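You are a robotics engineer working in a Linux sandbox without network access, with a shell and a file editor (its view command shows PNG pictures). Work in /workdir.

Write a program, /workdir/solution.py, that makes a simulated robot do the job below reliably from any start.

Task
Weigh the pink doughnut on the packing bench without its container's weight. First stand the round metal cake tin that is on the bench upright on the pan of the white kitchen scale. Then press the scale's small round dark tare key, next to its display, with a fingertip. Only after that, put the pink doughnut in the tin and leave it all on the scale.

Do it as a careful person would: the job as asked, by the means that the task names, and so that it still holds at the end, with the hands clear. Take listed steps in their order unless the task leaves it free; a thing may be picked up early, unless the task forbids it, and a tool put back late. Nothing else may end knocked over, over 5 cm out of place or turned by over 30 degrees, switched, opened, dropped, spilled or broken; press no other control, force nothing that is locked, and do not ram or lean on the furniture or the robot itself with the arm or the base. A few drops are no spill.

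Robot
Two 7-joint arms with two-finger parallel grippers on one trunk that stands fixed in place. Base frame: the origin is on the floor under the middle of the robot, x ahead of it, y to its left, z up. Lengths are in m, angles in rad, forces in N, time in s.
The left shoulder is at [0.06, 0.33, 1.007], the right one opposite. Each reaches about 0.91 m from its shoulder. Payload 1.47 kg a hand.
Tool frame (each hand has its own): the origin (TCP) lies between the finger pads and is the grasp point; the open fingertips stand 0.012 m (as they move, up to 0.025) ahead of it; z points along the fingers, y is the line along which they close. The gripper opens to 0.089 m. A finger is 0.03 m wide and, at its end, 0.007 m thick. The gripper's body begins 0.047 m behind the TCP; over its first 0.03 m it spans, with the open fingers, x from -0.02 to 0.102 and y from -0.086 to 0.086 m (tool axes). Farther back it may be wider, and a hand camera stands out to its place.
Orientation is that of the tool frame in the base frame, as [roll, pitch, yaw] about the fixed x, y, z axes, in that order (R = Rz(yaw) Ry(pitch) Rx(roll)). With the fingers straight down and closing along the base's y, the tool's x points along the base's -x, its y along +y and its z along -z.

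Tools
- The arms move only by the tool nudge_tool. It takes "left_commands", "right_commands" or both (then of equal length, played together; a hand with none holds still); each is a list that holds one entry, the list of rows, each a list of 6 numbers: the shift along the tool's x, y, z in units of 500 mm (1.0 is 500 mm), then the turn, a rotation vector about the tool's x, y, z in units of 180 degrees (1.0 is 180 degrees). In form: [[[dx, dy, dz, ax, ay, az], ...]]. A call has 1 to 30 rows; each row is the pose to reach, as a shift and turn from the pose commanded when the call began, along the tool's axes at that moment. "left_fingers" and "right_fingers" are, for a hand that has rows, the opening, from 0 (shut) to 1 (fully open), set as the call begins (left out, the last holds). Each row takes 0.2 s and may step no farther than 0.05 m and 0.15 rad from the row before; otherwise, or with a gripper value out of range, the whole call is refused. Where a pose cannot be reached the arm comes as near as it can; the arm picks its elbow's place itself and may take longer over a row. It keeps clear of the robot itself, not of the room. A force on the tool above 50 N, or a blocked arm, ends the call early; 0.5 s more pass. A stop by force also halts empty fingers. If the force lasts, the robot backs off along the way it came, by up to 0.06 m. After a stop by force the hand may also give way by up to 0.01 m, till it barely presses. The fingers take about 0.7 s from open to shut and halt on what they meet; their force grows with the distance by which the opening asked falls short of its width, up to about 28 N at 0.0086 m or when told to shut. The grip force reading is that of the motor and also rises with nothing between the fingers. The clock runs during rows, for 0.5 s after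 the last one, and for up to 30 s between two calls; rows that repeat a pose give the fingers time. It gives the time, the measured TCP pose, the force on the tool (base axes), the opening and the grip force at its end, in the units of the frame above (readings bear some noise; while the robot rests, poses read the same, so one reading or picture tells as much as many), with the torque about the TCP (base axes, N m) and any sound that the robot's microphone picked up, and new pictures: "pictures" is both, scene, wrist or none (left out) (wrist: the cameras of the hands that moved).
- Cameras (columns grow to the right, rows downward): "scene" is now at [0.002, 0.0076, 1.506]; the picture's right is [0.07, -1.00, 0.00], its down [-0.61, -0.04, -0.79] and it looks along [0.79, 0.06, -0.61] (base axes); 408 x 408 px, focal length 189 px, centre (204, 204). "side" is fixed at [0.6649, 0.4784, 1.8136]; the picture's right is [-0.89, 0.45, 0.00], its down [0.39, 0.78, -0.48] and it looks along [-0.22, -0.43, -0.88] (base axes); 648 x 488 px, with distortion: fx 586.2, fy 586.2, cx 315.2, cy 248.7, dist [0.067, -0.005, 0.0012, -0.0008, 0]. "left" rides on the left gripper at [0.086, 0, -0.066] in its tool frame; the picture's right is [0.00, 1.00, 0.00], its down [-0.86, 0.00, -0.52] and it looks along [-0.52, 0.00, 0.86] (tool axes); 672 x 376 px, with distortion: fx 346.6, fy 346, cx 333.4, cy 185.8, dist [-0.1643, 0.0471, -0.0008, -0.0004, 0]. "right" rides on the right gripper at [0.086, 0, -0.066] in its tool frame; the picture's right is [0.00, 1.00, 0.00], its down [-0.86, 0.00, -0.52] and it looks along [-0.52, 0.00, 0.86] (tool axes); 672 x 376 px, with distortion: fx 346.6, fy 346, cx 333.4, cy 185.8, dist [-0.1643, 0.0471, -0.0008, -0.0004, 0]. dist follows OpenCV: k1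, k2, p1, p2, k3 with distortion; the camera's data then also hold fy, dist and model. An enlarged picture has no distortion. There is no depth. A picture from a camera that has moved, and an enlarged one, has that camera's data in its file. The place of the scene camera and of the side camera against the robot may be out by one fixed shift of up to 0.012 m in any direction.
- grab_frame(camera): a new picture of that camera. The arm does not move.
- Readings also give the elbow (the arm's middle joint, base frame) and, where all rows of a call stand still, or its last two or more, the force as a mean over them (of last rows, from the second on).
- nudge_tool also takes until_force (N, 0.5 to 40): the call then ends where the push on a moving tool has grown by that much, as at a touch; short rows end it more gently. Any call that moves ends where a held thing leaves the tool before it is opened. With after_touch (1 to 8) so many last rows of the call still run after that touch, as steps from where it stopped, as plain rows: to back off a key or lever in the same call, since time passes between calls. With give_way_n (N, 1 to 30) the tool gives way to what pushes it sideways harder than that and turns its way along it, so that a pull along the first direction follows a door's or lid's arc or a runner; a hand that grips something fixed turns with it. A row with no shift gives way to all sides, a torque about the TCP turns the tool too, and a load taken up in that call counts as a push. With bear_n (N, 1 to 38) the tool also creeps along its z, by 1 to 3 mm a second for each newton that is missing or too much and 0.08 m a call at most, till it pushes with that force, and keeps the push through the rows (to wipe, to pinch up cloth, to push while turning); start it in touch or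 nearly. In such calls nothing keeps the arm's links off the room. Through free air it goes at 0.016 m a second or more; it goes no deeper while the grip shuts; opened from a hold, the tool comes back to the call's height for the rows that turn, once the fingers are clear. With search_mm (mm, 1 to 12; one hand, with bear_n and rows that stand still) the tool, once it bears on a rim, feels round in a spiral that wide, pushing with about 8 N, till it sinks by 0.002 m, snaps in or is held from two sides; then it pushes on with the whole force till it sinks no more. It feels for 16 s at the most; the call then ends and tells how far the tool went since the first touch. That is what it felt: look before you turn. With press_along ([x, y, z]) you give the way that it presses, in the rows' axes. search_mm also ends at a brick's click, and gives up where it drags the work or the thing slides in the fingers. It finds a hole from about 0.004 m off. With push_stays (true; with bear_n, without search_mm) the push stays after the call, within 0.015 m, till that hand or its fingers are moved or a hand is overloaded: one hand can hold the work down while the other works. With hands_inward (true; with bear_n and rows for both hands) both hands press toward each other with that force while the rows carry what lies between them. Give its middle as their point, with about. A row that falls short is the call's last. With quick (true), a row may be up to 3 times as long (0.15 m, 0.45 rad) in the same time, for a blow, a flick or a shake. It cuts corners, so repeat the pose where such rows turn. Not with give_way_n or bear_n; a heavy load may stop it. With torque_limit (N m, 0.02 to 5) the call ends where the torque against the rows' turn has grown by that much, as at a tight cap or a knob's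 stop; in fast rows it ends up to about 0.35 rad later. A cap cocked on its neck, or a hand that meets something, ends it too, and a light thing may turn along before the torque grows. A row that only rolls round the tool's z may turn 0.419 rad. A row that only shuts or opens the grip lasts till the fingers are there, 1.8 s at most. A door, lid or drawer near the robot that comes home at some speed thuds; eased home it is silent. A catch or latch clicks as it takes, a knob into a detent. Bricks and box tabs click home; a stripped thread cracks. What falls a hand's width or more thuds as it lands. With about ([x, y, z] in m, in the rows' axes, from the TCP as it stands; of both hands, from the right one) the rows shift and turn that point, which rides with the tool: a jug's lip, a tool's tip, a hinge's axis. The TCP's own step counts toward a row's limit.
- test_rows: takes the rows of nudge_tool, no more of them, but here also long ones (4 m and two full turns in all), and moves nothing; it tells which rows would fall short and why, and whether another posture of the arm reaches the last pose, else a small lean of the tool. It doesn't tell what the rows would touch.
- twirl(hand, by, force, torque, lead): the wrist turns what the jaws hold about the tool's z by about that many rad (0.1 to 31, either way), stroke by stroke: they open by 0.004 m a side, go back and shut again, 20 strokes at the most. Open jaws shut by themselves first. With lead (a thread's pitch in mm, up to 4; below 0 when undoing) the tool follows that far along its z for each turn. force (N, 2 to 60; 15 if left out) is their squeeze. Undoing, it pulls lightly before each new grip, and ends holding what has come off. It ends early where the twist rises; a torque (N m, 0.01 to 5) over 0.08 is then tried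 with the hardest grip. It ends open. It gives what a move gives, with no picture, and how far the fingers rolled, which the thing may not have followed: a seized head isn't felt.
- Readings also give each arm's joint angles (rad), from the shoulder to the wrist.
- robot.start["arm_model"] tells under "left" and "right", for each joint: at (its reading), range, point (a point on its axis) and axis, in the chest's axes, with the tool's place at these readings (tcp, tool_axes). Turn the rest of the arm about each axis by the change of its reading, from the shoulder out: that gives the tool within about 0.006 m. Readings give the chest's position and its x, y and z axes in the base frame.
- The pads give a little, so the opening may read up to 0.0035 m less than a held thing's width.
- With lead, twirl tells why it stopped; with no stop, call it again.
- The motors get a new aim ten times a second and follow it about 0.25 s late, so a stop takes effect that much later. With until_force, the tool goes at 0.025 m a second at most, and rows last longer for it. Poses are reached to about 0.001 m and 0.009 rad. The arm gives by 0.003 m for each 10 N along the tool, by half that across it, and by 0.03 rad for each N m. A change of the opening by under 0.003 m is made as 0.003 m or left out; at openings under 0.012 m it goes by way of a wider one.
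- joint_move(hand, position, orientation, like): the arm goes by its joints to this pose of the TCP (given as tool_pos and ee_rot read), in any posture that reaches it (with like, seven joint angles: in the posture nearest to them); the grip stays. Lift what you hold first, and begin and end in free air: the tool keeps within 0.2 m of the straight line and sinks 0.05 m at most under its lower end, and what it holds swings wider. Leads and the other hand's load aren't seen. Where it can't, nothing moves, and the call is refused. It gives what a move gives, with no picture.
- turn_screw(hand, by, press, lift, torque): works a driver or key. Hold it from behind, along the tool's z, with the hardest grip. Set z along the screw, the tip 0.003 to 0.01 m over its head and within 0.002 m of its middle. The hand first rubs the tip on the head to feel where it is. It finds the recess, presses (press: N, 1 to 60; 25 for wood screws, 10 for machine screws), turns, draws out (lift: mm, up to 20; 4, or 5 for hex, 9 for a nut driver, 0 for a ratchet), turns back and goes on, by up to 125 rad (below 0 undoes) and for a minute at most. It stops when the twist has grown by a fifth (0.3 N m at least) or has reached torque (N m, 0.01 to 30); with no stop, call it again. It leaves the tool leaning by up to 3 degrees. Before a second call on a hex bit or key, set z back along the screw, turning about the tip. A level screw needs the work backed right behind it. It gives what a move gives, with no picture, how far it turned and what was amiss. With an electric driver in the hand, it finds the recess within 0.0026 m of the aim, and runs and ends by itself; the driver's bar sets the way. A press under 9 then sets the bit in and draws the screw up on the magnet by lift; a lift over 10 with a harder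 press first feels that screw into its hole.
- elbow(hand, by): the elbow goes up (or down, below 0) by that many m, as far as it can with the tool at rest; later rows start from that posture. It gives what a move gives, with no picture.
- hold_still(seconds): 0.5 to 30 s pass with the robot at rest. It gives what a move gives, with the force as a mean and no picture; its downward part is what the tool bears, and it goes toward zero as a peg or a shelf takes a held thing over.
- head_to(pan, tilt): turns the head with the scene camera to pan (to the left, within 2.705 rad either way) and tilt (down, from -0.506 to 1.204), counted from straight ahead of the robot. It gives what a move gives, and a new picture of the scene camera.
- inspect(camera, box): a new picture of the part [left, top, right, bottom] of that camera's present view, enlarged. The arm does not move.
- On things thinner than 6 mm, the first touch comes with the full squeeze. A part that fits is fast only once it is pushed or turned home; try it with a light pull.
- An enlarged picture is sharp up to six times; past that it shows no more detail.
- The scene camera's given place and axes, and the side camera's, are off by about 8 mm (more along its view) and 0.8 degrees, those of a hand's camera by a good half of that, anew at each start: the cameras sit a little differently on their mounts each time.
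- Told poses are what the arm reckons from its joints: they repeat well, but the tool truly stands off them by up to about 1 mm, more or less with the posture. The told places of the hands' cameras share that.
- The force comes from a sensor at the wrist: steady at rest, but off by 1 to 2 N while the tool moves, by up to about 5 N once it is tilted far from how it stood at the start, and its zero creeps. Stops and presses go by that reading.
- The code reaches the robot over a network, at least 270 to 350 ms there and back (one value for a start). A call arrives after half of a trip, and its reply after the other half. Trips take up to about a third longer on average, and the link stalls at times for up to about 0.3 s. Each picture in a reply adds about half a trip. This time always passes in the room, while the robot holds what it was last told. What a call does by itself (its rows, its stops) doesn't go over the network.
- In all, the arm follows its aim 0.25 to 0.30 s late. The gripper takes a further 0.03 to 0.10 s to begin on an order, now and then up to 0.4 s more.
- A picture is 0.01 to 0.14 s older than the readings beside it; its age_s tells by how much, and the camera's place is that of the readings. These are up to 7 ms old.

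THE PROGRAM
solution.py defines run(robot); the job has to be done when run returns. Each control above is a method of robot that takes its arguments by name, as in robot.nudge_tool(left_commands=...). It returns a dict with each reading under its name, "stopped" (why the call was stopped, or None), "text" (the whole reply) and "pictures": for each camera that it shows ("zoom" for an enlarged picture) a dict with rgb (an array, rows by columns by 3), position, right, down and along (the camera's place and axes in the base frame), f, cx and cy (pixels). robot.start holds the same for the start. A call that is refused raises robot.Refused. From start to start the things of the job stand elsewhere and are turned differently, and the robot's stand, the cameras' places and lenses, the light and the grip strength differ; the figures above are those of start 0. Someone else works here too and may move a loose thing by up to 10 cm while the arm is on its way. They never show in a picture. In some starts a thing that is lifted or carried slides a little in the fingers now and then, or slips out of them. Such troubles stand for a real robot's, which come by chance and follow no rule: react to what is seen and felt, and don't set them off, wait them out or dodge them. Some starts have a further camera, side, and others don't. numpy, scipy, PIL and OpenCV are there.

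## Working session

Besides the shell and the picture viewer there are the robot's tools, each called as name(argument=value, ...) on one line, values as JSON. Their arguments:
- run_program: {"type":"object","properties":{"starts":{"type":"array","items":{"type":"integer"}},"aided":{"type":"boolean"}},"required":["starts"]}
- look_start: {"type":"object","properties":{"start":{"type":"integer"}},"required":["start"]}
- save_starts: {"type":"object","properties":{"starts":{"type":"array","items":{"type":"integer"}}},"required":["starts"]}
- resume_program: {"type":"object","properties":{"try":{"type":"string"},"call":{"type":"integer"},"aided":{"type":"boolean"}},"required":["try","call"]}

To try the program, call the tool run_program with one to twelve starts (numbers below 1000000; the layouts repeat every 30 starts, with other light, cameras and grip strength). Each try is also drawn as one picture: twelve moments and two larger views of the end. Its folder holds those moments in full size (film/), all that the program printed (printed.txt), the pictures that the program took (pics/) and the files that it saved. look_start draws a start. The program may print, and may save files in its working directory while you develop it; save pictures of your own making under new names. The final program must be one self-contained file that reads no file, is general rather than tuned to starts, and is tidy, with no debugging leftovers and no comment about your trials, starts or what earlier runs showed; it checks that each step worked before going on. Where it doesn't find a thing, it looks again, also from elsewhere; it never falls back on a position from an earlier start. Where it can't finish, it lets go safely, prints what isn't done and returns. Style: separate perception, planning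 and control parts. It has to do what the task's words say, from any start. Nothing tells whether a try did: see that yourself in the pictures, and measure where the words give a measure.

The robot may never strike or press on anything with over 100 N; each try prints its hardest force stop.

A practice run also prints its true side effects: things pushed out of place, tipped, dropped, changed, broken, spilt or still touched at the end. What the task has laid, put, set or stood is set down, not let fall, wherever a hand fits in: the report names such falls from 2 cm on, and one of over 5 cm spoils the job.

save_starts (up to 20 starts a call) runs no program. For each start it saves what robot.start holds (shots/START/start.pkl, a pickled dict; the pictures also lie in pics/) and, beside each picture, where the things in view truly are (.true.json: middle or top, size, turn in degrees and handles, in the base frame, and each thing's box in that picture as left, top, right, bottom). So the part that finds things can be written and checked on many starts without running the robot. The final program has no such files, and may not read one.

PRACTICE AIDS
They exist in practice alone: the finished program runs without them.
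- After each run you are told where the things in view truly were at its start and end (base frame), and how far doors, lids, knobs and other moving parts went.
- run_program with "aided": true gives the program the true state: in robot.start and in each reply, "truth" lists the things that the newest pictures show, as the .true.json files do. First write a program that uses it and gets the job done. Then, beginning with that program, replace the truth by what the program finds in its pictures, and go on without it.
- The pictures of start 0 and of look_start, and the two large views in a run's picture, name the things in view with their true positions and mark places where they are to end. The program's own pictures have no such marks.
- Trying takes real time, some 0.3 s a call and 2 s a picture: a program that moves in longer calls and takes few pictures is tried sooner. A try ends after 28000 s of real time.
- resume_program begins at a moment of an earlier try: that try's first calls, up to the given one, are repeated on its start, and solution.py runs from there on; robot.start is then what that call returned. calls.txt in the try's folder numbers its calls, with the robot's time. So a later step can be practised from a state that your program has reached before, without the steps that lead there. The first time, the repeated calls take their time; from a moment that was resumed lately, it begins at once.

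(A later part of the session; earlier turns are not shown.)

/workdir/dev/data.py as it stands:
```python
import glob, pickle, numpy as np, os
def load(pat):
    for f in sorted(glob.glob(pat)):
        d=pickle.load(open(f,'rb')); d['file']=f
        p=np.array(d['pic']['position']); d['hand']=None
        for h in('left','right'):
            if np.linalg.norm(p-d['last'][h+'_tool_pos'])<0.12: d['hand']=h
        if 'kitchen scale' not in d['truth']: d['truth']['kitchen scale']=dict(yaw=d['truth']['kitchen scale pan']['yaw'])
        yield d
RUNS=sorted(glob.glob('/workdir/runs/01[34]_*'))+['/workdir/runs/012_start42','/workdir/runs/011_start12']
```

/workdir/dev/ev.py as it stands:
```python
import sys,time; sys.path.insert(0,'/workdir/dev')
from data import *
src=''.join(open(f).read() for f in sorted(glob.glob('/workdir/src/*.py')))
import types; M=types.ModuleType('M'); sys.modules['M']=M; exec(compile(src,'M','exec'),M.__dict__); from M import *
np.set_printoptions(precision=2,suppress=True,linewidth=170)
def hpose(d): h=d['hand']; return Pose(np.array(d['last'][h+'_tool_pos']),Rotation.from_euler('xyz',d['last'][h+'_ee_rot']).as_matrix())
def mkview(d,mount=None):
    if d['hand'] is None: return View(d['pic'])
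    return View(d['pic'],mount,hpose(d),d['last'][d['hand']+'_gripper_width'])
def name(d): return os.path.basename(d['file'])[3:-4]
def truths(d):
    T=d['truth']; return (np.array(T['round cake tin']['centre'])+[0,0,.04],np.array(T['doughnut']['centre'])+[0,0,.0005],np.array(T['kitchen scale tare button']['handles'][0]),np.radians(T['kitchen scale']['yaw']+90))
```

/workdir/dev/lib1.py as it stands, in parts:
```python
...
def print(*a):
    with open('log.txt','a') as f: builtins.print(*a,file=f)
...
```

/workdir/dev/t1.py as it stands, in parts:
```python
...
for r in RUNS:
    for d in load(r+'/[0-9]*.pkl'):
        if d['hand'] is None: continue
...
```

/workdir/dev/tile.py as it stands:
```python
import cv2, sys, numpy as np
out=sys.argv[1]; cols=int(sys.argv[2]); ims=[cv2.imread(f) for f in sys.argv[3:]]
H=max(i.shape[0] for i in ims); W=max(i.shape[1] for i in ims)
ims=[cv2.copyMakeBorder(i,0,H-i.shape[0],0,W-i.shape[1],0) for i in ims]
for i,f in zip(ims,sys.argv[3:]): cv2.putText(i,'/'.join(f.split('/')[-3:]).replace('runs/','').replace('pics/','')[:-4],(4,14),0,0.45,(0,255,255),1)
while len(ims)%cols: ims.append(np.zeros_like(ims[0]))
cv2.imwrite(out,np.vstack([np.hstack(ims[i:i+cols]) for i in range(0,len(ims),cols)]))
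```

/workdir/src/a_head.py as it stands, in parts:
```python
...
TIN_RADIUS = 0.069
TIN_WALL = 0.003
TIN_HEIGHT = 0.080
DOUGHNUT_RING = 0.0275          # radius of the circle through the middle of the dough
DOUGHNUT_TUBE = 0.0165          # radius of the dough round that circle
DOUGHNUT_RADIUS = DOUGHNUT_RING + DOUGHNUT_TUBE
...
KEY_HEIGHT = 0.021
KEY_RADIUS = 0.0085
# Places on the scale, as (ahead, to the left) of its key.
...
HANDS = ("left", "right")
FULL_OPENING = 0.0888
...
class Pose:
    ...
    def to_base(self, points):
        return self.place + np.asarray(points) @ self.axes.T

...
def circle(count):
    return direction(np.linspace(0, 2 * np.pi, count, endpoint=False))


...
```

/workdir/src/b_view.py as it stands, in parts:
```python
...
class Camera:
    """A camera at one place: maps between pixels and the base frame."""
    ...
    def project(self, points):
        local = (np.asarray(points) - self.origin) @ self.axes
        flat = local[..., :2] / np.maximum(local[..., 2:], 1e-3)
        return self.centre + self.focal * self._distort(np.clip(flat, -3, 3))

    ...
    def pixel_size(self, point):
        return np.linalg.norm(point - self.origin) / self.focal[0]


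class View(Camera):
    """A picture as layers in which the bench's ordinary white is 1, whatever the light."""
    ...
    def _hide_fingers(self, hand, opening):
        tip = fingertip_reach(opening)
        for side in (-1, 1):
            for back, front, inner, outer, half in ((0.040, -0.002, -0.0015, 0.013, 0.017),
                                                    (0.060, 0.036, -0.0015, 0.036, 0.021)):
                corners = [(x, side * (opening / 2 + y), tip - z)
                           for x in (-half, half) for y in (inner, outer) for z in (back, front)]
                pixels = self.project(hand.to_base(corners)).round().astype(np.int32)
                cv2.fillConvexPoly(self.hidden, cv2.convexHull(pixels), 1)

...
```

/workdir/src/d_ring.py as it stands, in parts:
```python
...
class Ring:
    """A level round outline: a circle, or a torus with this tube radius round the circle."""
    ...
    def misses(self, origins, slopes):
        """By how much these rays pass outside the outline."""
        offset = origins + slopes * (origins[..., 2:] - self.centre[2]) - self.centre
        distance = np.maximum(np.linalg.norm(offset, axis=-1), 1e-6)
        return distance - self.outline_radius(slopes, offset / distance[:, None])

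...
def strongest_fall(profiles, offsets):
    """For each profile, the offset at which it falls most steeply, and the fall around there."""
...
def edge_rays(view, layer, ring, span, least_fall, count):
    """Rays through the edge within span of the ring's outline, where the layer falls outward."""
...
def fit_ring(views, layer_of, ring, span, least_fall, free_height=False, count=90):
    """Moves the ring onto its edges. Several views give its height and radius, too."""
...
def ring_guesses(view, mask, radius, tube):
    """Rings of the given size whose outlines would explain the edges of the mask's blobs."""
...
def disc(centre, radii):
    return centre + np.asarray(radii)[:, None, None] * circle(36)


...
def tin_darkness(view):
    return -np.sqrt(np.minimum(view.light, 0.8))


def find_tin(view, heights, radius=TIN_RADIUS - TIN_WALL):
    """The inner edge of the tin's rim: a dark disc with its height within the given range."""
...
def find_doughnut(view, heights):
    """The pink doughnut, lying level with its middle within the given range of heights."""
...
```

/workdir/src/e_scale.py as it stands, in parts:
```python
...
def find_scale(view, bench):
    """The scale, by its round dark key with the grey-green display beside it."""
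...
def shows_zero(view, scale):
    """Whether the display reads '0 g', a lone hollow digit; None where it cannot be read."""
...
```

```bash
cd /workdir && cat > src/c_mount.py <<'E'

class Mount:
    """How a hand's camera truly sits, learnt from where it sees the open fingers."""

    def __init__(self, error=np.zeros(6)):
        self.error = error          # a shift and a rotation vector, in the tool frame

    def correct(self, camera, hand):
        turn = Rotation.from_rotvec(hand.axes @ self.error[3:]).as_matrix()
        return camera.origin + hand.axes @ self.error[:3], turn @ camera.axes

E
cat > dev/t2.py <<'E'
from ev import *
out={}
for r in RUNS:
    D=list(load(r+'/[0-9]*.pkl'))
    for h in HANDS:
        obs=[]
        for d in D:
            nm=name(d)
            if d['hand']!=h or nm in('dngrip','dnup','dnover','dnin','tinup','tinover'): continue
            v=mkview(d); tin,dn,key,yaw=truths(d); H=hpose(d)
            def add(ring,layer,fall,true,kind,count=90):
                rays=edge_rays(v,layer,ring,0.0015,fall,count); obs.append((Camera(d['pic']),H,rays,true,kind))
            a=find_tin(v,(0.7,1.15))
            if a is not None: add(a,tin_darkness(v),0.2,tin,0)
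            if nm in('dnst0','dnst1','dnst2','dnhover'):
                b=find_doughnut(v,(0.65,1.1))
                if b is not None: add(b,v.blush,0.15,dn,1)
            c=find_scale(v,0.85)
            if c is not None: add(Ring(c.key,KEY_RADIUS),-v.light,0.2,key,2,36)
        if len(obs)<5: continue
        def res(x):
            R=[]
            for cam,H,rays,true,kind in obs:
                o,A=Mount(x[:6]).correct(cam,H); s=rays@cam.axes@A.T; s=s/-s[:,2:]
                px=cam.pixel_size(true)
                ring=[Ring(true,0.066+x[6]+x[7]*px),Ring(true,DOUGHNUT_RING+x[8],DOUGHNUT_TUBE),Ring(true,KEY_RADIUS+x[9])][kind]
                R.append(ring.misses(np.tile(o,(len(s),1)),s)/px)
            return np.concatenate(R+[x[3:6]/0.005,[x[8]/0.01]])
        f=least_squares(res,np.zeros(10),loss='soft_l1',x_scale=[.001]*7+[1]+[.001]*2)
        print(r[-12:],h[0],len(obs),'mm',f.x[:3]*1000,'deg',np.degrees(f.x[3:6]),'tinR %.2f blur %.2f dnR %.2f keyR %.2f'%(f.x[6]*1000,f.x[7],f.x[8]*1000,f.x[9]*1000),'rms %.2f'%np.median(np.abs(f.fun)))
        out[r,h]=f.x[:6]
pickle.dump(out,open('mounts.pkl','wb'))
E
cd dev && python t2.py
```

```text
s/013_start0 l 10 mm [ 3.76 -0.08 -1.01] deg [-0.15 -0.78 -0.9 ] tinR 0.96 blur -0.78 dnR 0.73 keyR 0.31 rms 0.24
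s/013_start0 r 13 mm [ 2.73  3.76 -4.6 ] deg [-0.31  0.24  0.01] tinR 0.86 blur -0.08 dnR 0.00 keyR 0.33 rms 0.17
/013_start13 l 10 mm [-0.19  0.86 -2.1 ] deg [ 0.22 -0.48 -0.55] tinR 1.54 blur -0.82 dnR 1.11 keyR 0.47 rms 0.34
/013_start13 r 12 mm [ 9.37 -0.2  -8.91] deg [-0.22 -0.31 -0.37] tinR 1.53 blur -0.86 dnR -0.00 keyR 0.33 rms 0.33
s/013_start2 l 10 mm [ 2.77 -1.07  4.12] deg [-0.06 -0.07  0.16] tinR 1.17 blur -1.05 dnR 0.86 keyR 0.26 rms 0.19
s/013_start2 r 12 mm [-0.34 -1.97 -2.  ] deg [0.2  0.48 0.09] tinR 1.24 blur -0.52 dnR 0.00 keyR 0.32 rms 0.21
s/014_start1 l 10 mm [5.03 0.73 2.01] deg [-0.48  0.34 -0.51] tinR 1.02 blur -0.84 dnR 0.80 keyR 0.30 rms 0.20
s/014_start1 r 13 mm [ 1.04 -1.52 -3.22] deg [-0.1   0.24 -0.21] tinR 0.91 blur -0.24 dnR 0.00 keyR 0.29 rms 0.24
/014_start10 l 10 mm [ 2.52 -0.63 -2.93] deg [-0.03 -0.38 -0.27] tinR 0.94 blur -0.73 dnR 0.83 keyR 0.33 rms 0.24
/014_start10 r 13 mm [ 2.56 -7.64  1.73] deg [-0.07  0.03 -0.28] tinR 1.05 blur -0.19 dnR 0.00 keyR 0.40 rms 0.23
/014_start11 l 10 mm [ 2.97  4.54 -1.59] deg [ 0.18 -0.22 -0.33] tinR 1.13 blur -0.57 dnR 0.97 keyR 0.36 rms 0.27
/014_start11 r 12 mm [-3.39 -0.26  5.35] deg [-0.03 -0.18 -0.12] tinR 1.56 blur -0.83 dnR 0.00 keyR 0.40 rms 0.34
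s/014_start3 l 10 mm [3.18 2.63 1.48] deg [ 0.07 -0.41 -0.67] tinR 0.92 blur -0.75 dnR 0.84 keyR 0.28 rms 0.21
s/014_start3 r 13 mm [ 5.53 -2.32 -5.01] deg [-0.02  0.3  -0.65] tinR 1.10 blur -0.49 dnR 0.00 keyR 0.30 rms 0.26
s/014_start4 l 10 mm [-4.31 -0.96  7.23] deg [ 0.05 -0.12 -0.43] tinR 0.95 blur -0.60 dnR 0.90 keyR 0.40 rms 0.27
s/014_start4 r 12 mm [ 1.41  1.66 -3.13] deg [0.18 0.26 0.43] tinR 1.34 blur -0.74 dnR 0.00 keyR 0.32 rms 0.25
s/014_start5 l 10 mm [ 1.13 -2.6  -3.01] deg [-0.25  0.1  -0.03] tinR 0.98 blur -0.55 dnR 0.84 keyR 0.41 rms 0.28
s/014_start5 r 12 mm [ 2.43 -0.09 -4.45] deg [0.18 0.54 0.37] tinR 1.75 blur -0.98 dnR 0.00 keyR 0.38 rms 0.22
s/014_start6 l 10 mm [ 2.32 -0.59 -3.26] deg [-0.27 -0.21 -0.67] tinR 0.76 blur -0.50 dnR 0.83 keyR 0.37 rms 0.27
s/014_start6 r 13 mm [-0.97  1.63  1.64] deg [ 0.08 -0.25 -0.07] tinR 1.35 blur -0.51 dnR 0.00 keyR 0.42 rms 0.17
s/014_start7 l 10 mm [ 1.52  6.72 -3.5 ] deg [ 0.04 -0.18 -0.4 ] tinR 1.31 blur -1.03 dnR 0.99 keyR 0.28 rms 0.18
s/014_start7 r 13 mm [-0.68 -0.76  1.71] deg [-0.01  0.24  0.1 ] tinR 1.16 blur -0.91 dnR 0.00 keyR 0.21 rms 0.32
s/014_start8 l 10 mm [ 7.67  1.6  -1.98] deg [-0.43 -0.35 -0.24] tinR 1.56 blur -1.22 dnR 0.99 keyR 0.37 rms 0.26
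s/014_start8 r 12 mm [-0.24 -2.67  0.54] deg [-0.53 -0.17 -0.55] tinR 0.57 blur 0.22 dnR 0.00 keyR 0.36 rms 0.25
s/014_start9 l 10 mm [-1.06 -5.58 -0.03] deg [-0.03 -0.57 -0.04] tinR 1.16 blur -0.73 dnR 1.04 keyR 0.35 rms 0.29
s/014_start9 r 11 mm [ 0.64 -0.66 10.17] deg [ 0.03 -0.16 -0.1 ] tinR 1.40 blur -0.58 dnR 0.00 keyR 0.41 rms 0.19
/012_start42 r 20 mm [-3.02 -0.58 -0.17] deg [-0.15 -0.47  0.28] tinR 0.94 blur -0.28 dnR 1.11 keyR 0.34 rms 0.31
/011_start12 r 20 mm [  5.87   6.56 -13.45] deg [-0.07 -0.11  0.02] tinR 1.75 blur -1.38 dnR 1.26 keyR 0.23 rms 0.37
```

```bash
cd /workdir && cat > dev/t3.py <<'E'
from ev import *
mounts=pickle.load(open('mounts.pkl','rb'))
items=[]
for (r,h),e in mounts.items():
    D=[d for d in load(r+'/[0-9]*.pkl') if d['hand']==h and d['last'][h+'_gripper_width']>0.0886]
    m=np.max([mkview(d).light for d in D],axis=0)
    H=hpose(D[0]); cam=Camera(D[0]['pic']); cam.origin,cam.axes=Mount(e).correct(cam,H)
    items.append((m,cam,H))
# edges: (x,dy,z) start, end, outward direction
E=np.array([[[.015,.003,.012],[.015,.0055,.012],[1,0,0]],
[[.010,0,.012],[-.009,0,.012],[0,0,1]],
[[-.015,0,.006],[-.015,0,-.012],[-1,0,0]],
[[.015,.007,.009],[.015,.007,-.002],[0,1,0]],
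[[.015,.008,-.008],[.015,.008,-.022],[0,1,0]]],float)
t=np.linspace(0,1,8)
for it in range(4):
    offs=np.arange(-20,21)*(0.0002 if it==0 else 0.0001)
    for k,(a,b,n) in enumerate(E):
        F=[]
        for m,cam,H in items:
            for s in(-1,1):
                P=(a+t[:,None]*(b-a))[:,None]+offs[:,None]*n*(2 if k in(1,2) else 1)
                P=P+[0,FULL_OPENING/2,0]; P=P*[1,s,1]
                px=cam.project(H.to_base(P)).astype(np.float32)
                prof=cv2.remap(m,px,None,cv2.INTER_LINEAR,borderMode=cv2.BORDER_CONSTANT,borderValue=np.nan)
                f,fall=strongest_fall(-prof,offs*(2 if k in(1,2) else 1)); F.append(np.where(fall>0.02,f,np.nan))
        F=np.array(F); med=np.nanmedian(F,0); c=np.polyfit(t,med,1)
        if k==0: c=[0,np.median(med)]
        E[k,0]+=n*c[1]; E[k,1]+=n*(c[0]+c[1])
        if it==3: print(k,E[k,0]*1000,E[k,1]*1000,'med',med*1000,'sd',np.nanmedian(np.abs(F-med))*1480,'L/R',np.nanmedian(F[0::2])*1000,np.nanmedian(F[1::2])*1000)
m,cam,H=items[3]; im=cv2.cvtColor(np.clip(m*180,0,255).astype(np.uint8),8); im=cv2.resize(im,None,fx=3,fy=3)
for a,b,n in E:
    for s in(-1,1):
        for p in cam.project(H.to_base((a+t[:,None]*(b-a)+[0,FULL_OPENING/2,0])*[1,s,1])): cv2.circle(im,tuple(int(round(x*3+1)) for x in p),2,(0,0,255),-1)
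ims=[im[650:]]
for f in('08_tinhover','09_tinup','12_key1','19_dngrip'):
    d=next(load(f'/workdir/runs/013_start2/*{f[2:]}.pkl')); v=mkview(d,Mount(mounts['/workdir/runs/013_start2',d['hand']])); i=v.rgb[:,:,::-1].copy()
    cv2.drawContours(i,cv2.findContours(v.hidden,0,1)[0],-1,(0,255,0),1); ims.append(i)
cv2.imwrite('t.png',np.vstack([ims[0][:,:2016],np.hstack(ims[1:4])]))
E
cd dev && python t3.py
```

```text
0 [13.73  3.   12.  ] [13.73  5.5  12.  ] med [-0.03 -0.04 -0.05 -0.04 -0.05  0.08  0.03  0.05] sd 0.43058011156320586 L/R -0.10596384685486555 0.14082276672124863
1 [10.    0.    9.88] [-9.    0.    9.89] med [ 0.06  0.02 -0.11  0.   -0.01  0.01  0.1  -0.02] sd 1.151319681428373 L/R -0.019577039033174523 0.10468590781092645
2 [-13.72   0.     6.  ] [-13.52   0.   -12.  ] med [-0.07 -0.07  0.01  0.06  0.11  0.03  0.07 -0.03] sd 1.225219290971756 L/R 0.06464378833770755 -0.1242455422878265
3 [15.    8.24  9.  ] [15.    8.22 -2.  ] med [-0.02  0.03  0.03 -0.01 -0.05 -0.02 -0.02 -0.  ] sd 0.5547548806369305 L/R 0.05098548829555511 -0.09162100106477737
4 [15.    9.36 -8.  ] [ 15.     9.36 -22.  ] med [ 0.04  0.   -0.05 -0.06  0.01 -0.01  0.01 -0.07] sd 0.5972877827343764 L/R -0.07337009608745573 0.030231052637100235
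```

View /workdir/dev/t.png

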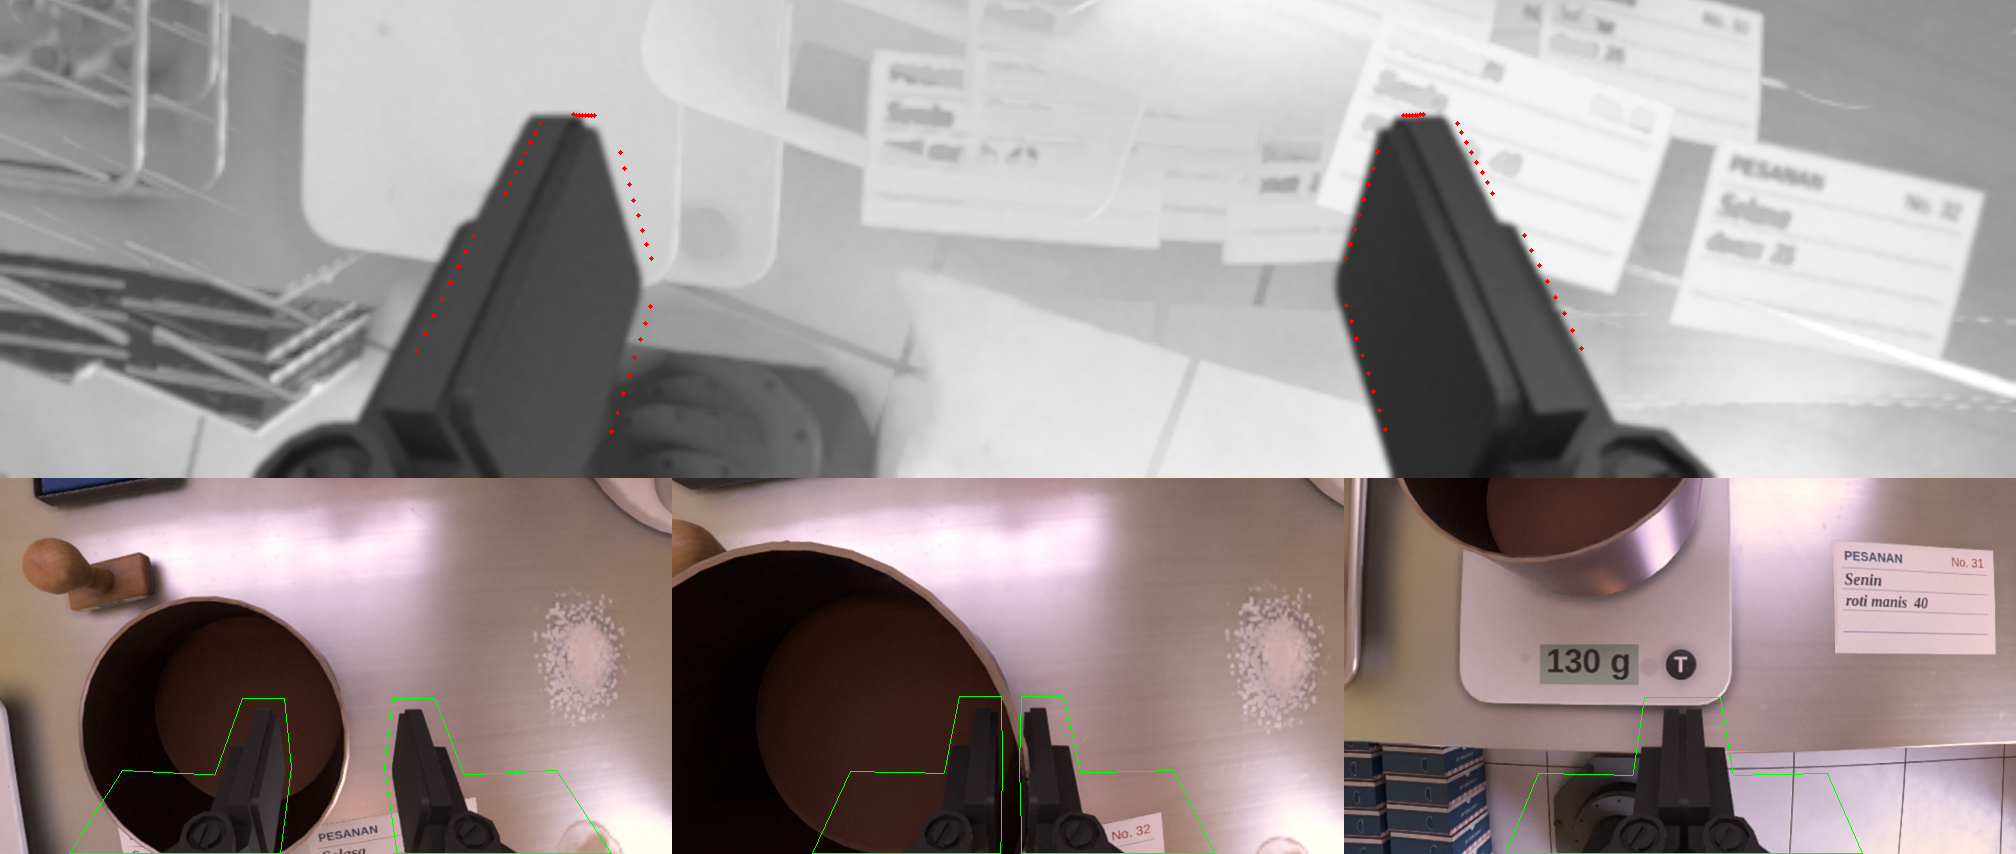

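```bash
cd /workdir && cat > src/c_mount.py <<'E'

class Mount:
    """How a hand's camera truly sits, learnt from where it sees the open fingers."""

    # Straight parts of a finger's outline: two ends and the way out of the finger. They are
    # in the tool frame, with y counted outward from the pad.
    EDGES = np.array([[(0.0137, 0.0043, 0.0120), (0.0137, 0.0068, 0.0120), (1, 0, 0)],
                      [(0.0100, 0.0000, 0.0099), (-0.0090, 0.0000, 0.0099), (0, 0, 1)],
                      [(-0.0137, 0.0000, 0.0060), (-0.0137, 0.0000, -0.0100), (-1, 0, 0)],
                      [(0.0150, 0.0082, 0.0090), (0.0150, 0.0082, -0.0020), (0, 1, 0)],
                      [(0.0150, 0.0094, -0.0080), (0.0150, 0.0094, -0.0200), (0, 1, 0)]])

    def __init__(self):
        self.error = np.zeros(4)    # a shift in the tool frame, and a roll about the line of sight
        self.brightest = 0.0        # over all pictures: only the fingers stay dark in it

    def correct(self, camera, hand):
        roll = Rotation.from_rotvec(self.error[3] * camera.axes[:, 2]).as_matrix()
        return camera.origin + hand.axes @ self.error[:3], roll @ camera.axes

    def learn(self, picture, hand):
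        """Takes in one more picture with the fingers fully open and empty."""
        view = View(picture)
        self.brightest = np.maximum(self.brightest, view.light)
        share = np.linspace(0, 1, 8)[:, None, None]
        points = (self.EDGES[:, 0] * (1 - share) + self.EDGES[:, 1] * share).reshape(-1, 3)
        points = points + (0, FULL_OPENING / 2, 0)
        beyond = points + 0.001 * np.tile(self.EDGES[:, 2], (len(share), 1))
        points, beyond = (hand.to_base(np.vstack([p, p * (1, -1, 1)])) for p in (points, beyond))

        def pixels(error):
            roll = Rotation.from_rotvec(error[3] * view.axes[:, 2]).as_matrix()
            return view.project(view.origin + (points - hand.axes @ error[:3] - view.origin) @ roll)

        outline = view.project(points).reshape(2, len(share), -1, 2)
        along = np.gradient(outline, axis=1).reshape(-1, 2)
        normals = along[:, ::-1] * (1, -1) / np.linalg.norm(along, axis=1, keepdims=True)
        normals *= np.sign(np.sum(normals * (view.project(beyond) - view.project(points)), 1))[:, None]

        steps = np.arange(-0.018, 0.0181, 0.0015)
        shifts = np.stack(np.meshgrid(steps[3:-3], steps[3:-3], steps[::2]), -1).reshape(-1, 3)
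        shifts = shifts @ view.axes.T
        tried = view.project(points - shifts[:, None])
        contrast = self._read(tried + 4 * normals) - self._read(tried - 4 * normals)
        error = np.append(shifts[np.clip(contrast, -0.3, 0.3).mean(1).argmax()] @ hand.axes, 0)
        for reach in (8, 4, 3):
            offsets = np.arange(-reach, reach + 1.0)
            start = pixels(error)
            profiles = self._read(start[:, None] + offsets[:, None] * normals[:, None])
            found, rise = strongest_fall(-profiles, offsets)
            clear = rise > 0.15
            if clear.mean() < 0.5:
                return
            error = least_squares(lambda e: (np.sum((pixels(e) - start) * normals, 1) - found)[clear],
                                  error, loss="cauchy", f_scale=reach / 6, x_scale=0.001).x
        self.error = error

    def _read(self, pixels):
        return cv2.remap(self.brightest, pixels.astype(np.float32), None, cv2.INTER_LINEAR,
                         borderMode=cv2.BORDER_REPLICATE)

E
python - <<'E'
s=open('/workdir/src/b_view.py').read()
s=s.replace("""((0.040, -0.002, -0.0015, 0.013, 0.017),
                                                    (0.060, 0.036, -0.0015, 0.036, 0.021))""","""((0.045, -0.001, -0.001, 0.011, 0.016),
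                                                    (0.065, 0.043, -0.001, 0.026, 0.019))""")
open('/workdir/src/b_view.py','w').write(s)
s=open('/workdir/src/a_head.py').read()
s=s.replace("TIN_WALL = 0.003","TIN_WALL = 0.0025").replace("KEY_RADIUS = 0.0085","KEY_RADIUS = 0.0088").replace("DOUGHNUT_RING = 0.0275 ","DOUGHNUT_RING = 0.0280 ").replace("DOUGHNUT_TUBE = 0.0165 ","DOUGHNUT_TUBE = 0.0168 ")
open('/workdir/src/a_head.py','w').write(s)
E
cat > dev/t4.py <<'E'
from ev import *
from collections import defaultdict
mounts=pickle.load(open('mounts.pkl','rb'))
S=defaultdict(list); miss=[]
for r in RUNS:
    MM={h:Mount() for h in HANDS}; hist={h:[] for h in HANDS}
    for d in load(r+'/[0-9]*.pkl'):
        h=d['hand']
        if h is None: continue
        nm=name(d)
        if d['last'][h+'_gripper_width']>0.0886: MM[h].learn(d['pic'],hpose(d)); hist[h].append(MM[h].error*1000)
        if nm in('dngrip','dnup','dnover','dnin','tinup','tinover'): continue
        v=mkview(d,MM[h]); tin,dn,key,yaw=truths(d)
        a=find_tin(v,(0.7,1.15)); b=find_doughnut(v,(0.65,1.1)); c=find_scale(v,0.85)
        S['tin '+nm].append(None if a is None else np.r_[(a.centre-tin)*1000,a.support])
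        S['dn '+nm].append(None if b is None else np.r_[(b.centre-dn)*1000,b.support])
        z=None if c is None else shows_zero(v,c)
        S['key '+nm].append(None if c is None else np.r_[(c.key-key)[:2]*1000,np.degrees((c.heading-yaw+np.pi)%(2*np.pi)-np.pi),{None:-1,True:1,False:0}[z]])
        if nm.startswith('survey') and (a is None or b is None or c is None) or nm.startswith('key') and c is None or nm=='key2' and not z: print('miss',d['file'][14:],a is None,b is None,c is None,z)
    for h in HANDS:
        if (r,h) in mounts: print(r[-12:],h[0],hist[h][0],hist[h][-1],'scene',mounts[r,h][:3]*1000)
for k in sorted(S):
    v=np.array([x for x in S[k] if x is not None])
    if len(v): print(k.ljust(17),f'{len(v)}/{len(S[k])}','mean',v.mean(0).round(1),'min',v.min(0).round(1),'max',v.max(0).round(1))
E
cd dev && python t4.py
```

```text
s/013_start0 l [ 3.05  1.62 -2.63 -5.05] [ 2.82  1.65 -2.71 -6.65] scene [ 3.76 -0.08 -1.01]
s/013_start0 r [ 2.79  4.17 -3.87  4.11] [ 3.22  4.72 -4.18  7.09] scene [ 2.73  3.76 -4.6 ]
miss 013_start13/13_key2.pkl True True False False
/013_start13 l [-1.63  1.4  -2.46 -3.91] [-1.53  1.05 -2.9  -4.16] scene [-0.19  0.86 -2.1 ]
/013_start13 r [ 7.94  2.05 -8.16 -2.32] [ 8.14  2.24 -8.64 -1.12] scene [ 9.37 -0.2  -8.91]
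s/013_start2 l [ 3.15 -1.16  3.42  3.49] [ 2.5  -1.2   3.58  1.52] scene [ 2.77 -1.07  4.12]
s/013_start2 r [-0.31 -2.9   0.15 -4.48] [-0.33 -2.5  -0.25 -1.28] scene [-0.34 -1.97 -2.  ]
s/014_start1 l [6.03 2.2  1.79 0.1 ] [5.76 2.15 1.34 0.49] scene [5.03 0.73 2.01]
s/014_start1 r [ 1.   -0.75 -2.21 -2.71] [ 1.24 -0.96 -2.7  -3.11] scene [ 1.04 -1.52 -3.22]
/014_start10 l [ 1.92 -0.3  -3.37 -3.58] [ 1.96 -0.68 -3.54 -3.11] scene [ 2.52 -0.63 -2.93]
/014_start10 r [ 2.7  -6.65  1.42 -2.57] [ 3.17 -6.69  0.8  -1.94] scene [ 2.56 -7.64  1.73]
miss 014_start11/02_survey_right.pkl True False False True
/014_start11 l [ 3.3   4.94 -1.86 -4.67] [ 2.63  5.29 -0.92 -5.14] scene [ 2.97  4.54 -1.59]
/014_start11 r [-3.35 -0.56  5.05 -0.46] [-3.13 -0.53  4.84  1.13] scene [-3.39 -0.26  5.35]
miss 014_start3/02_survey_right.pkl True False False True
s/014_start3 l [ 3.23  3.98  0.14 -7.8 ] [ 2.21  3.54  0.66 -7.83] scene [3.18 2.63 1.48]
s/014_start3 r [ 4.88 -1.89 -3.2  -8.61] [ 5.32 -1.52 -3.56 -6.76] scene [ 5.53 -2.32 -5.01]
miss 014_start4/02_survey_right.pkl True False False True
s/014_start4 l [-3.21  0.99  5.99 -2.54] [-3.71  1.49  6.25 -1.54] scene [-4.31 -0.96  7.23]
s/014_start4 r [ 1.65  0.06 -2.58  6.38] [ 2.03  0.32 -2.25  5.65] scene [ 1.41  1.66 -3.13]
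s/014_start5 l [ 1.73 -1.76 -3.53  2.19] [ 1.9  -2.08 -3.54  1.21] scene [ 1.13 -2.6  -3.01]
s/014_start5 r [ 2.87 -1.22 -3.19  4.45] [ 2.23  0.12 -1.69 -1.72] scene [ 2.43 -0.09 -4.45]
s/014_start6 l [ 2.79  1.65 -4.25 -4.12] [ 0.64  0.68 -1.61 -4.84] scene [ 2.32 -0.59 -3.26]
s/014_start6 r [0. 0. 0. 0.] [-1.67  1.19  1.66 -0.73] scene [-0.97  1.63  1.64]
s/014_start7 l [ 1.01  7.39 -3.98 -1.51] [ 0.8   7.58 -3.53 -3.  ] scene [ 1.52  6.72 -3.5 ]
s/014_start7 r [-0.13 -1.15  2.04  1.37] [-0.25 -1.55  2.29  2.27] scene [-0.68 -0.76  1.71]
s/014_start8 l [ 6.82  3.38 -2.36  7.32] [ 8.34  3.06 -4.21  5.79] scene [ 7.67  1.6  -1.98]
s/014_start8 r [-0.85 -1.02 -0.68 -0.85] [ 0.25 -1.21 -1.24 -2.31] scene [-0.24 -2.67  0.54]
s/014_start9 l [-1.56 -5.37 -1.72  1.03] [-1.61 -5.87 -2.05  2.15] scene [-1.06 -5.58 -0.03]
s/014_start9 r [ 0.03 -0.66  9.79 -0.21] [-0.68 -0.95  9.85 -1.48] scene [ 0.64 -0.66 10.17]
miss 012_start42/01_survey_left.pkl True True True None
miss 012_start42/02_survey_right.pkl True False True None
/012_start42 r [-4.27 -1.25 -1.51  7.89] [-3.68 -0.83 -0.47  6.89] scene [-3.02 -0.58 -0.17]
miss 011_start12/01_survey_left.pkl True True True None
miss 011_start12/02_survey_right.pkl True False True None
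/011_start12 r [  4.68   6.83 -12.43  -0.83] [  4.31   6.43 -12.89   1.51] scene [  5.87   6.56 -13.45]
dn dnhover        15/15 mean [0.1 0.  0.9 0.9] min [-0.7 -0.9 -0.5  0.7] max [1.  0.9 1.7 1. ]
dn dnst0          15/15 mean [0.6 0.  1.4 1. ] min [-0.3 -1.5  0.3  1. ] max [1.8 1.8 3.2 1. ]
dn dnst1          15/15 mean [0.8 0.1 0.6 1. ] min [-0.4 -2.5 -0.2  1. ] max [1.9 1.3 2.2 1. ]
dn dnst2          15/15 mean [0.6 0.1 0.7 1. ] min [-0.5 -1.2 -0.1  1. ] max [1.9 1.5 3.3 1. ]
dn scale_d        24/30 mean [ 2.5  1.  -1.6  0.9] min [-0.2 -1.1 -6.2  0.8] max [5.8 3.7 1.5 1. ]
dn survey_left    13/15 mean [ 8.2 -1.8 -6.7  0.9] min [  5.2  -4.9 -10.2   0.8] max [10.9  2.  -3.3  1. ]
dn survey_right   15/15 mean [  8.9   7.7 -11.6   0.9] min [  5.   -3.3 -18.5   0.5] max [14.2 17.2 -3.4  1. ]
dn tinst0         15/15 mean [  3.8  10.4 -10.6   0.8] min [  0.5   1.7 -22.6   0.6] max [12.1 25.7 -1.4  1. ]
dn tinst1         14/15 mean [  6.8  12.7 -16.3   0.7] min [  1.1  -0.7 -32.8   0.5] max [12.7 24.5 -1.6  1. ]
dn tinst2         15/15 mean [ 3.6  7.  -8.1  0.8] min [ -0.8   1.5 -13.4   0.6] max [ 9.7 12.  -0.1  1. ]
key key1          15/15 mean [0.1 0.1 0.1 0. ] min [-0.7 -1.1 -0.2  0. ] max [1.2 1.2 0.5 0. ]
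key key2          15/15 mean [0.1 0.1 0.  0.9] min [-0.7 -1.1 -0.1  0. ] max [1.2 1.  0.5 1. ]
key scale         30/30 mean [0.2 0.3 0.7 0.5] min [-1.8 -3.   0.5  0. ] max [2.5 3.  1.1 1. ]
key scale_d       30/30 mean [1.4 0.2 0.6 0.5] min [-0.2 -1.8  0.3  0. ] max [3.8 3.3 1.  1. ]
key survey_left   13/15 mean [ 1.3  1.2 -0.   1. ] min [-0.9 -0.9 -0.4  1. ] max [4.6 6.6 0.3 1. ]
key survey_right  13/15 mean [-0.6  0.5  0.1  1. ] min [-2.6 -2.5 -0.5  1. ] max [1.8 4.4 0.3 1. ]
key tinst1        10/15 mean [ 0.4 -0.3  0.6  0. ] min [-1.1 -3.   0.3 -1. ] max [1.9 1.2 0.8 1. ]
key tinst2        3/15 mean [ 1.1  0.4  0.8 -1. ] min [ 0.8 -0.7  0.6 -1. ] max [ 1.7  1.3  1.  -1. ]
tin dnst0         1/15 mean [ 1.1  0.2 -2.4  0.3] min [ 1.1  0.2 -2.4  0.3] max [ 1.1  0.2 -2.4  0.3]
tin scale         30/30 mean [-0.2  0.1  0.2  0.9] min [-1.7 -2.2 -3.8  0.6] max [1.3 2.8 3.5 1. ]
tin scale_d       30/30 mean [ 0.5 -0.3  1.   1. ] min [-1.1 -2.  -2.8  1. ] max [2.8 2.1 4.9 1. ]
tin survey_left   13/15 mean [ 4.4 -8.2 -6.8  0.9] min [  1.7 -16.  -17.    0.4] max [ 8.1 -2.8  1.3  1. ]
tin survey_right  10/15 mean [-0.7  0.5 -0.7  1. ] min [-2.5 -2.6 -4.9  1. ] max [3.8 3.9 5.1 1. ]
tin tinhover      19/19 mean [ 0.1 -0.6  0.8  0.8] min [-0.9 -2.5 -0.5  0.4] max [1.1 0.4 2.8 0.8]
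tin tinst0        15/15 mean [-0.3  0.7  0.3  1. ] min [-1.9 -1.5 -1.8  1. ] max [1.3 3.3 2.4 1. ]
tin tinst1        15/15 mean [-0.7  0.5  0.   1. ] min [-2.2 -1.  -2.1  1. ] max [0.6 3.4 1.8 1. ]
tin tinst2        15/15 mean [-0.2  0.4  0.1  1. ] min [-1.9 -1.8 -2.2  0.9] max [1.9 3.1 2.6 1. ]
```

```bash
cd /workdir && cat > dev/t5.py <<'E'
from ev import *
ims=[]
for f in('014_start11','014_start3','014_start4'):
    d=next(load(f'/workdir/runs/{f}/02*.pkl')); m=Mount(); m.learn(d['pic'],hpose(d)); v=mkview(d,m); tin=truths(d)[0]
    dark=v.light<0.25; i=v.rgb[:,:,::-1].copy(); cv2.drawContours(i,cv2.findContours(dark.astype(np.uint8),1,1)[0],-1,(0,255,0),1)
    u=v.project(tin).astype(int); ims.append(cv2.resize(i[u[1]-90:u[1]+90,u[0]-90:u[0]+90],None,fx=3,fy=3))
    for g in ring_guesses(v,dark,0.0665,0):
        if gap(g.centre,tin)<0.1:
            r=fit_ring([v],tin_darkness,g,0.006,0.2,True); print(f,g.centre-tin,r.centre-tin,r.support,v.share(dark,disc(r.centre,[.056,.061])),v.share(dark|(v.redness>.15),disc(r.centre,np.linspace(0,.066,6)[:-1])))
d=next(load('/workdir/runs/013_start13/13*.pkl')); ims.append(cv2.resize(d['pic']['rgb'][90:270,160:340,::-1],None,fx=3,fy=3))
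cv2.imwrite('t.png',np.hstack(ims))
E
cd dev && python t5.py
```

```text
014_start11 [ 0.01  0.   -0.01] [-0.  0.  0.] 1.0 0.6805555555555556 1.0
014_start3 [ 0.01 -0.   -0.02] [-0.  0. -0.] 1.0 0.7419704861111112 1.0
014_start3 [-0.07 -0.   -0.03] [-0.07 -0.   -0.03] 0.0 0.07823988970588236 0.35553927951388886
014_start4 [ 0.01 -0.   -0.01] [-0. -0.  0.] 1.0 0.7218153211805556 1.0
```

View /workdir/dev/t.png

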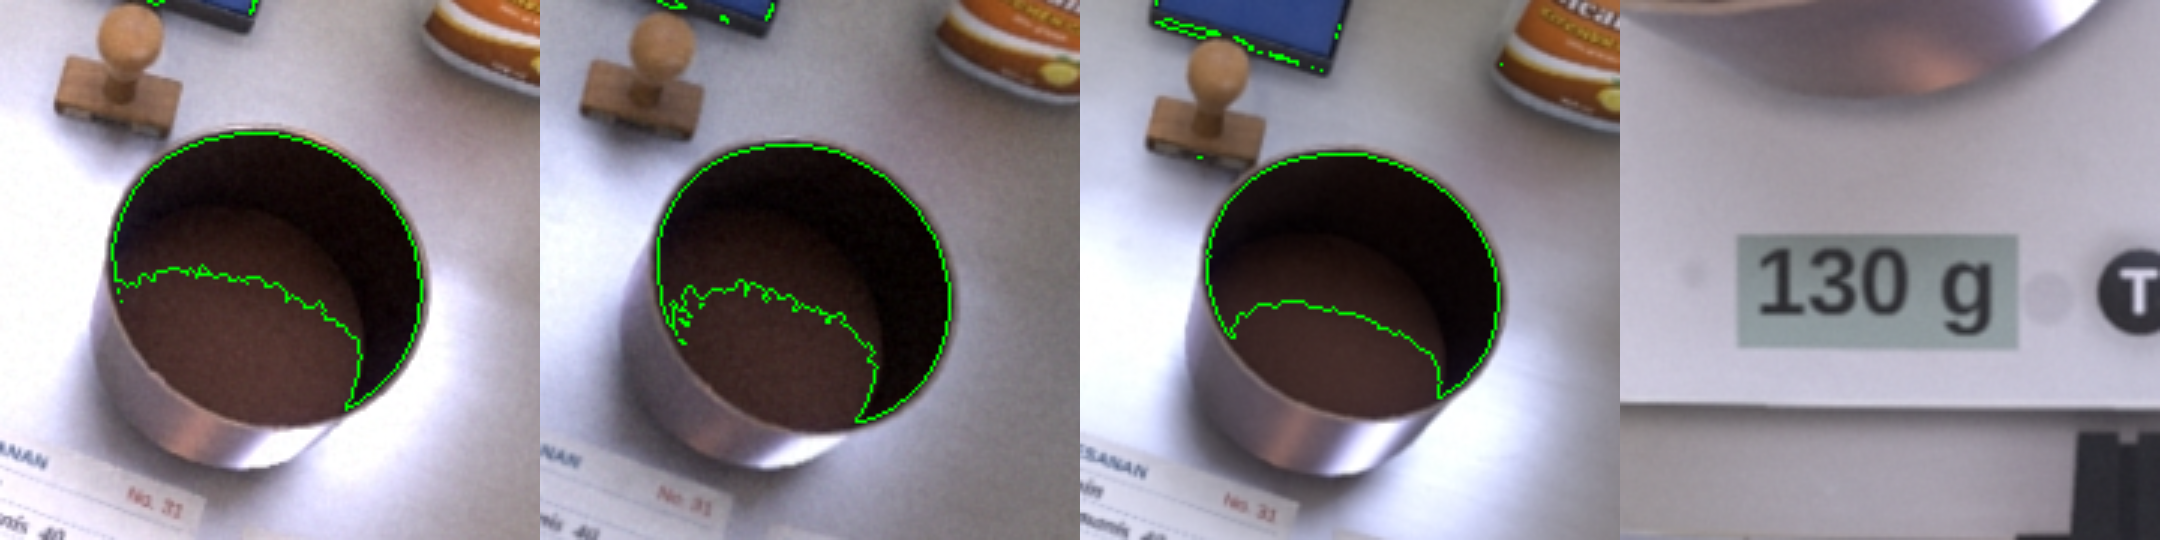

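```bash
cd /workdir && python dev/tile.py dev/t.png 3 runs/013_start13/{12,13,14,23}*.png runs/013_start13/film/* && ls runs/013_start13/film; grep -n "" runs/013_start13/calls.txt | sed -n 30,42p | cut -c1-260
```

```text
00_0s.png
01_7s.png
02_16s.png
03_22s.png
04_37s.png
05_42s.png
06_55s.png
07_63s.png
08_76s.png
09_83s.png
10_94s.png
11_96s.png
30:30 45.3 s nudge_tool
31:31 45.6 s grab_frame
32:32 47.3 s nudge_tool
33:33 48.7 s nudge_tool
34:34 49.0 s grab_frame
35:35 50.4 s nudge_tool
36:36 53.4 s nudge_tool
37:37 54.6 s nudge_tool
38:38 54.9 s grab_frame
39:39 56.5 s nudge_tool
40:40 59.1 s nudge_tool
41:41 62.6 s nudge_tool
42:42 62.9 s grab_frame
```

```bash
cd /workdir && python dev/tile.py dev/t.png 2 runs/013_start13/{12,13,14,23}*.png; python -c "
import pickle,glob
for f in sorted(glob.glob('runs/01[34]_*/1[34]_key2.pkl')):
    d=pickle.load(open(f,'rb')); print(f[5:16],d['last']['time_s'],d['pic']['age_s'],open(f[:f.rindex('/')]+'/calls.txt').read().split('\n')[35:40])
"
```

```text
013_start0/ 57.0 0.044 ['36 55.6 s nudge_tool', '37 57.0 s nudge_tool', '38 57.3 s grab_frame', '39 58.9 s nudge_tool', '40 61.6 s nudge_tool']
013_start13 54.6 0.119 ['36 53.4 s nudge_tool', '37 54.6 s nudge_tool', '38 54.9 s grab_frame', '39 56.5 s nudge_tool', '40 59.1 s nudge_tool']
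013_start2/ 55.4 0.036 ['36 54.0 s nudge_tool', '37 55.4 s nudge_tool', '38 55.7 s grab_frame', '39 57.4 s nudge_tool', '40 59.6 s nudge_tool']
014_start1/ 63.4 0.035 ['36 56.6 s grab_frame', '37 58.2 s nudge_tool', '38 61.3 s nudge_tool', '39 63.4 s nudge_tool', '40 63.8 s grab_frame']
014_start10 60.8 0.028 ['36 54.3 s grab_frame', '37 56.5 s nudge_tool', '38 59.4 s nudge_tool', '39 60.8 s nudge_tool', '40 61.1 s grab_frame']
014_start11 55.1 0.034 ['36 53.7 s nudge_tool', '37 55.1 s nudge_tool', '38 55.5 s grab_frame', '39 57.3 s nudge_tool', '40 60.1 s nudge_tool']
014_start3/ 62.3 0.026 ['36 56.5 s grab_frame', '37 58.1 s nudge_tool', '38 61.0 s nudge_tool', '39 62.3 s nudge_tool', '40 62.6 s grab_frame']
014_start4/ 62.2 0.104 ['36 60.1 s nudge_tool', '37 62.2 s nudge_tool', '38 62.6 s grab_frame', '39 64.3 s nudge_tool', '40 67.2 s nudge_tool']
014_start5/ 57.5 0.015 ['36 56.1 s nudge_tool', '37 57.5 s nudge_tool', '38 57.8 s grab_frame', '39 59.6 s nudge_tool', '40 61.9 s nudge_tool']
014_start6/ 60.5 0.092 ['36 58.5 s nudge_tool', '37 60.5 s nudge_tool', '38 60.9 s grab_frame', '39 62.6 s nudge_tool', '40 65.4 s nudge_tool']
014_start7/ 59.2 0.128 ['36 57.8 s nudge_tool', '37 59.2 s nudge_tool', '38 59.5 s grab_frame', '39 61.2 s nudge_tool', '40 64.0 s nudge_tool']
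014_start8/ 58.5 0.052 ['36 56.4 s nudge_tool', '37 58.5 s nudge_tool', '38 58.8 s grab_frame', '39 60.4 s nudge_tool', '40 63.4 s nudge_tool']
014_start9/ 59.7 0.024 ['36 58.3 s nudge_tool', '37 59.7 s nudge_tool', '38 60.1 s grab_frame', '39 62.5 s nudge_tool', '40 66.0 s nudge_tool']
```

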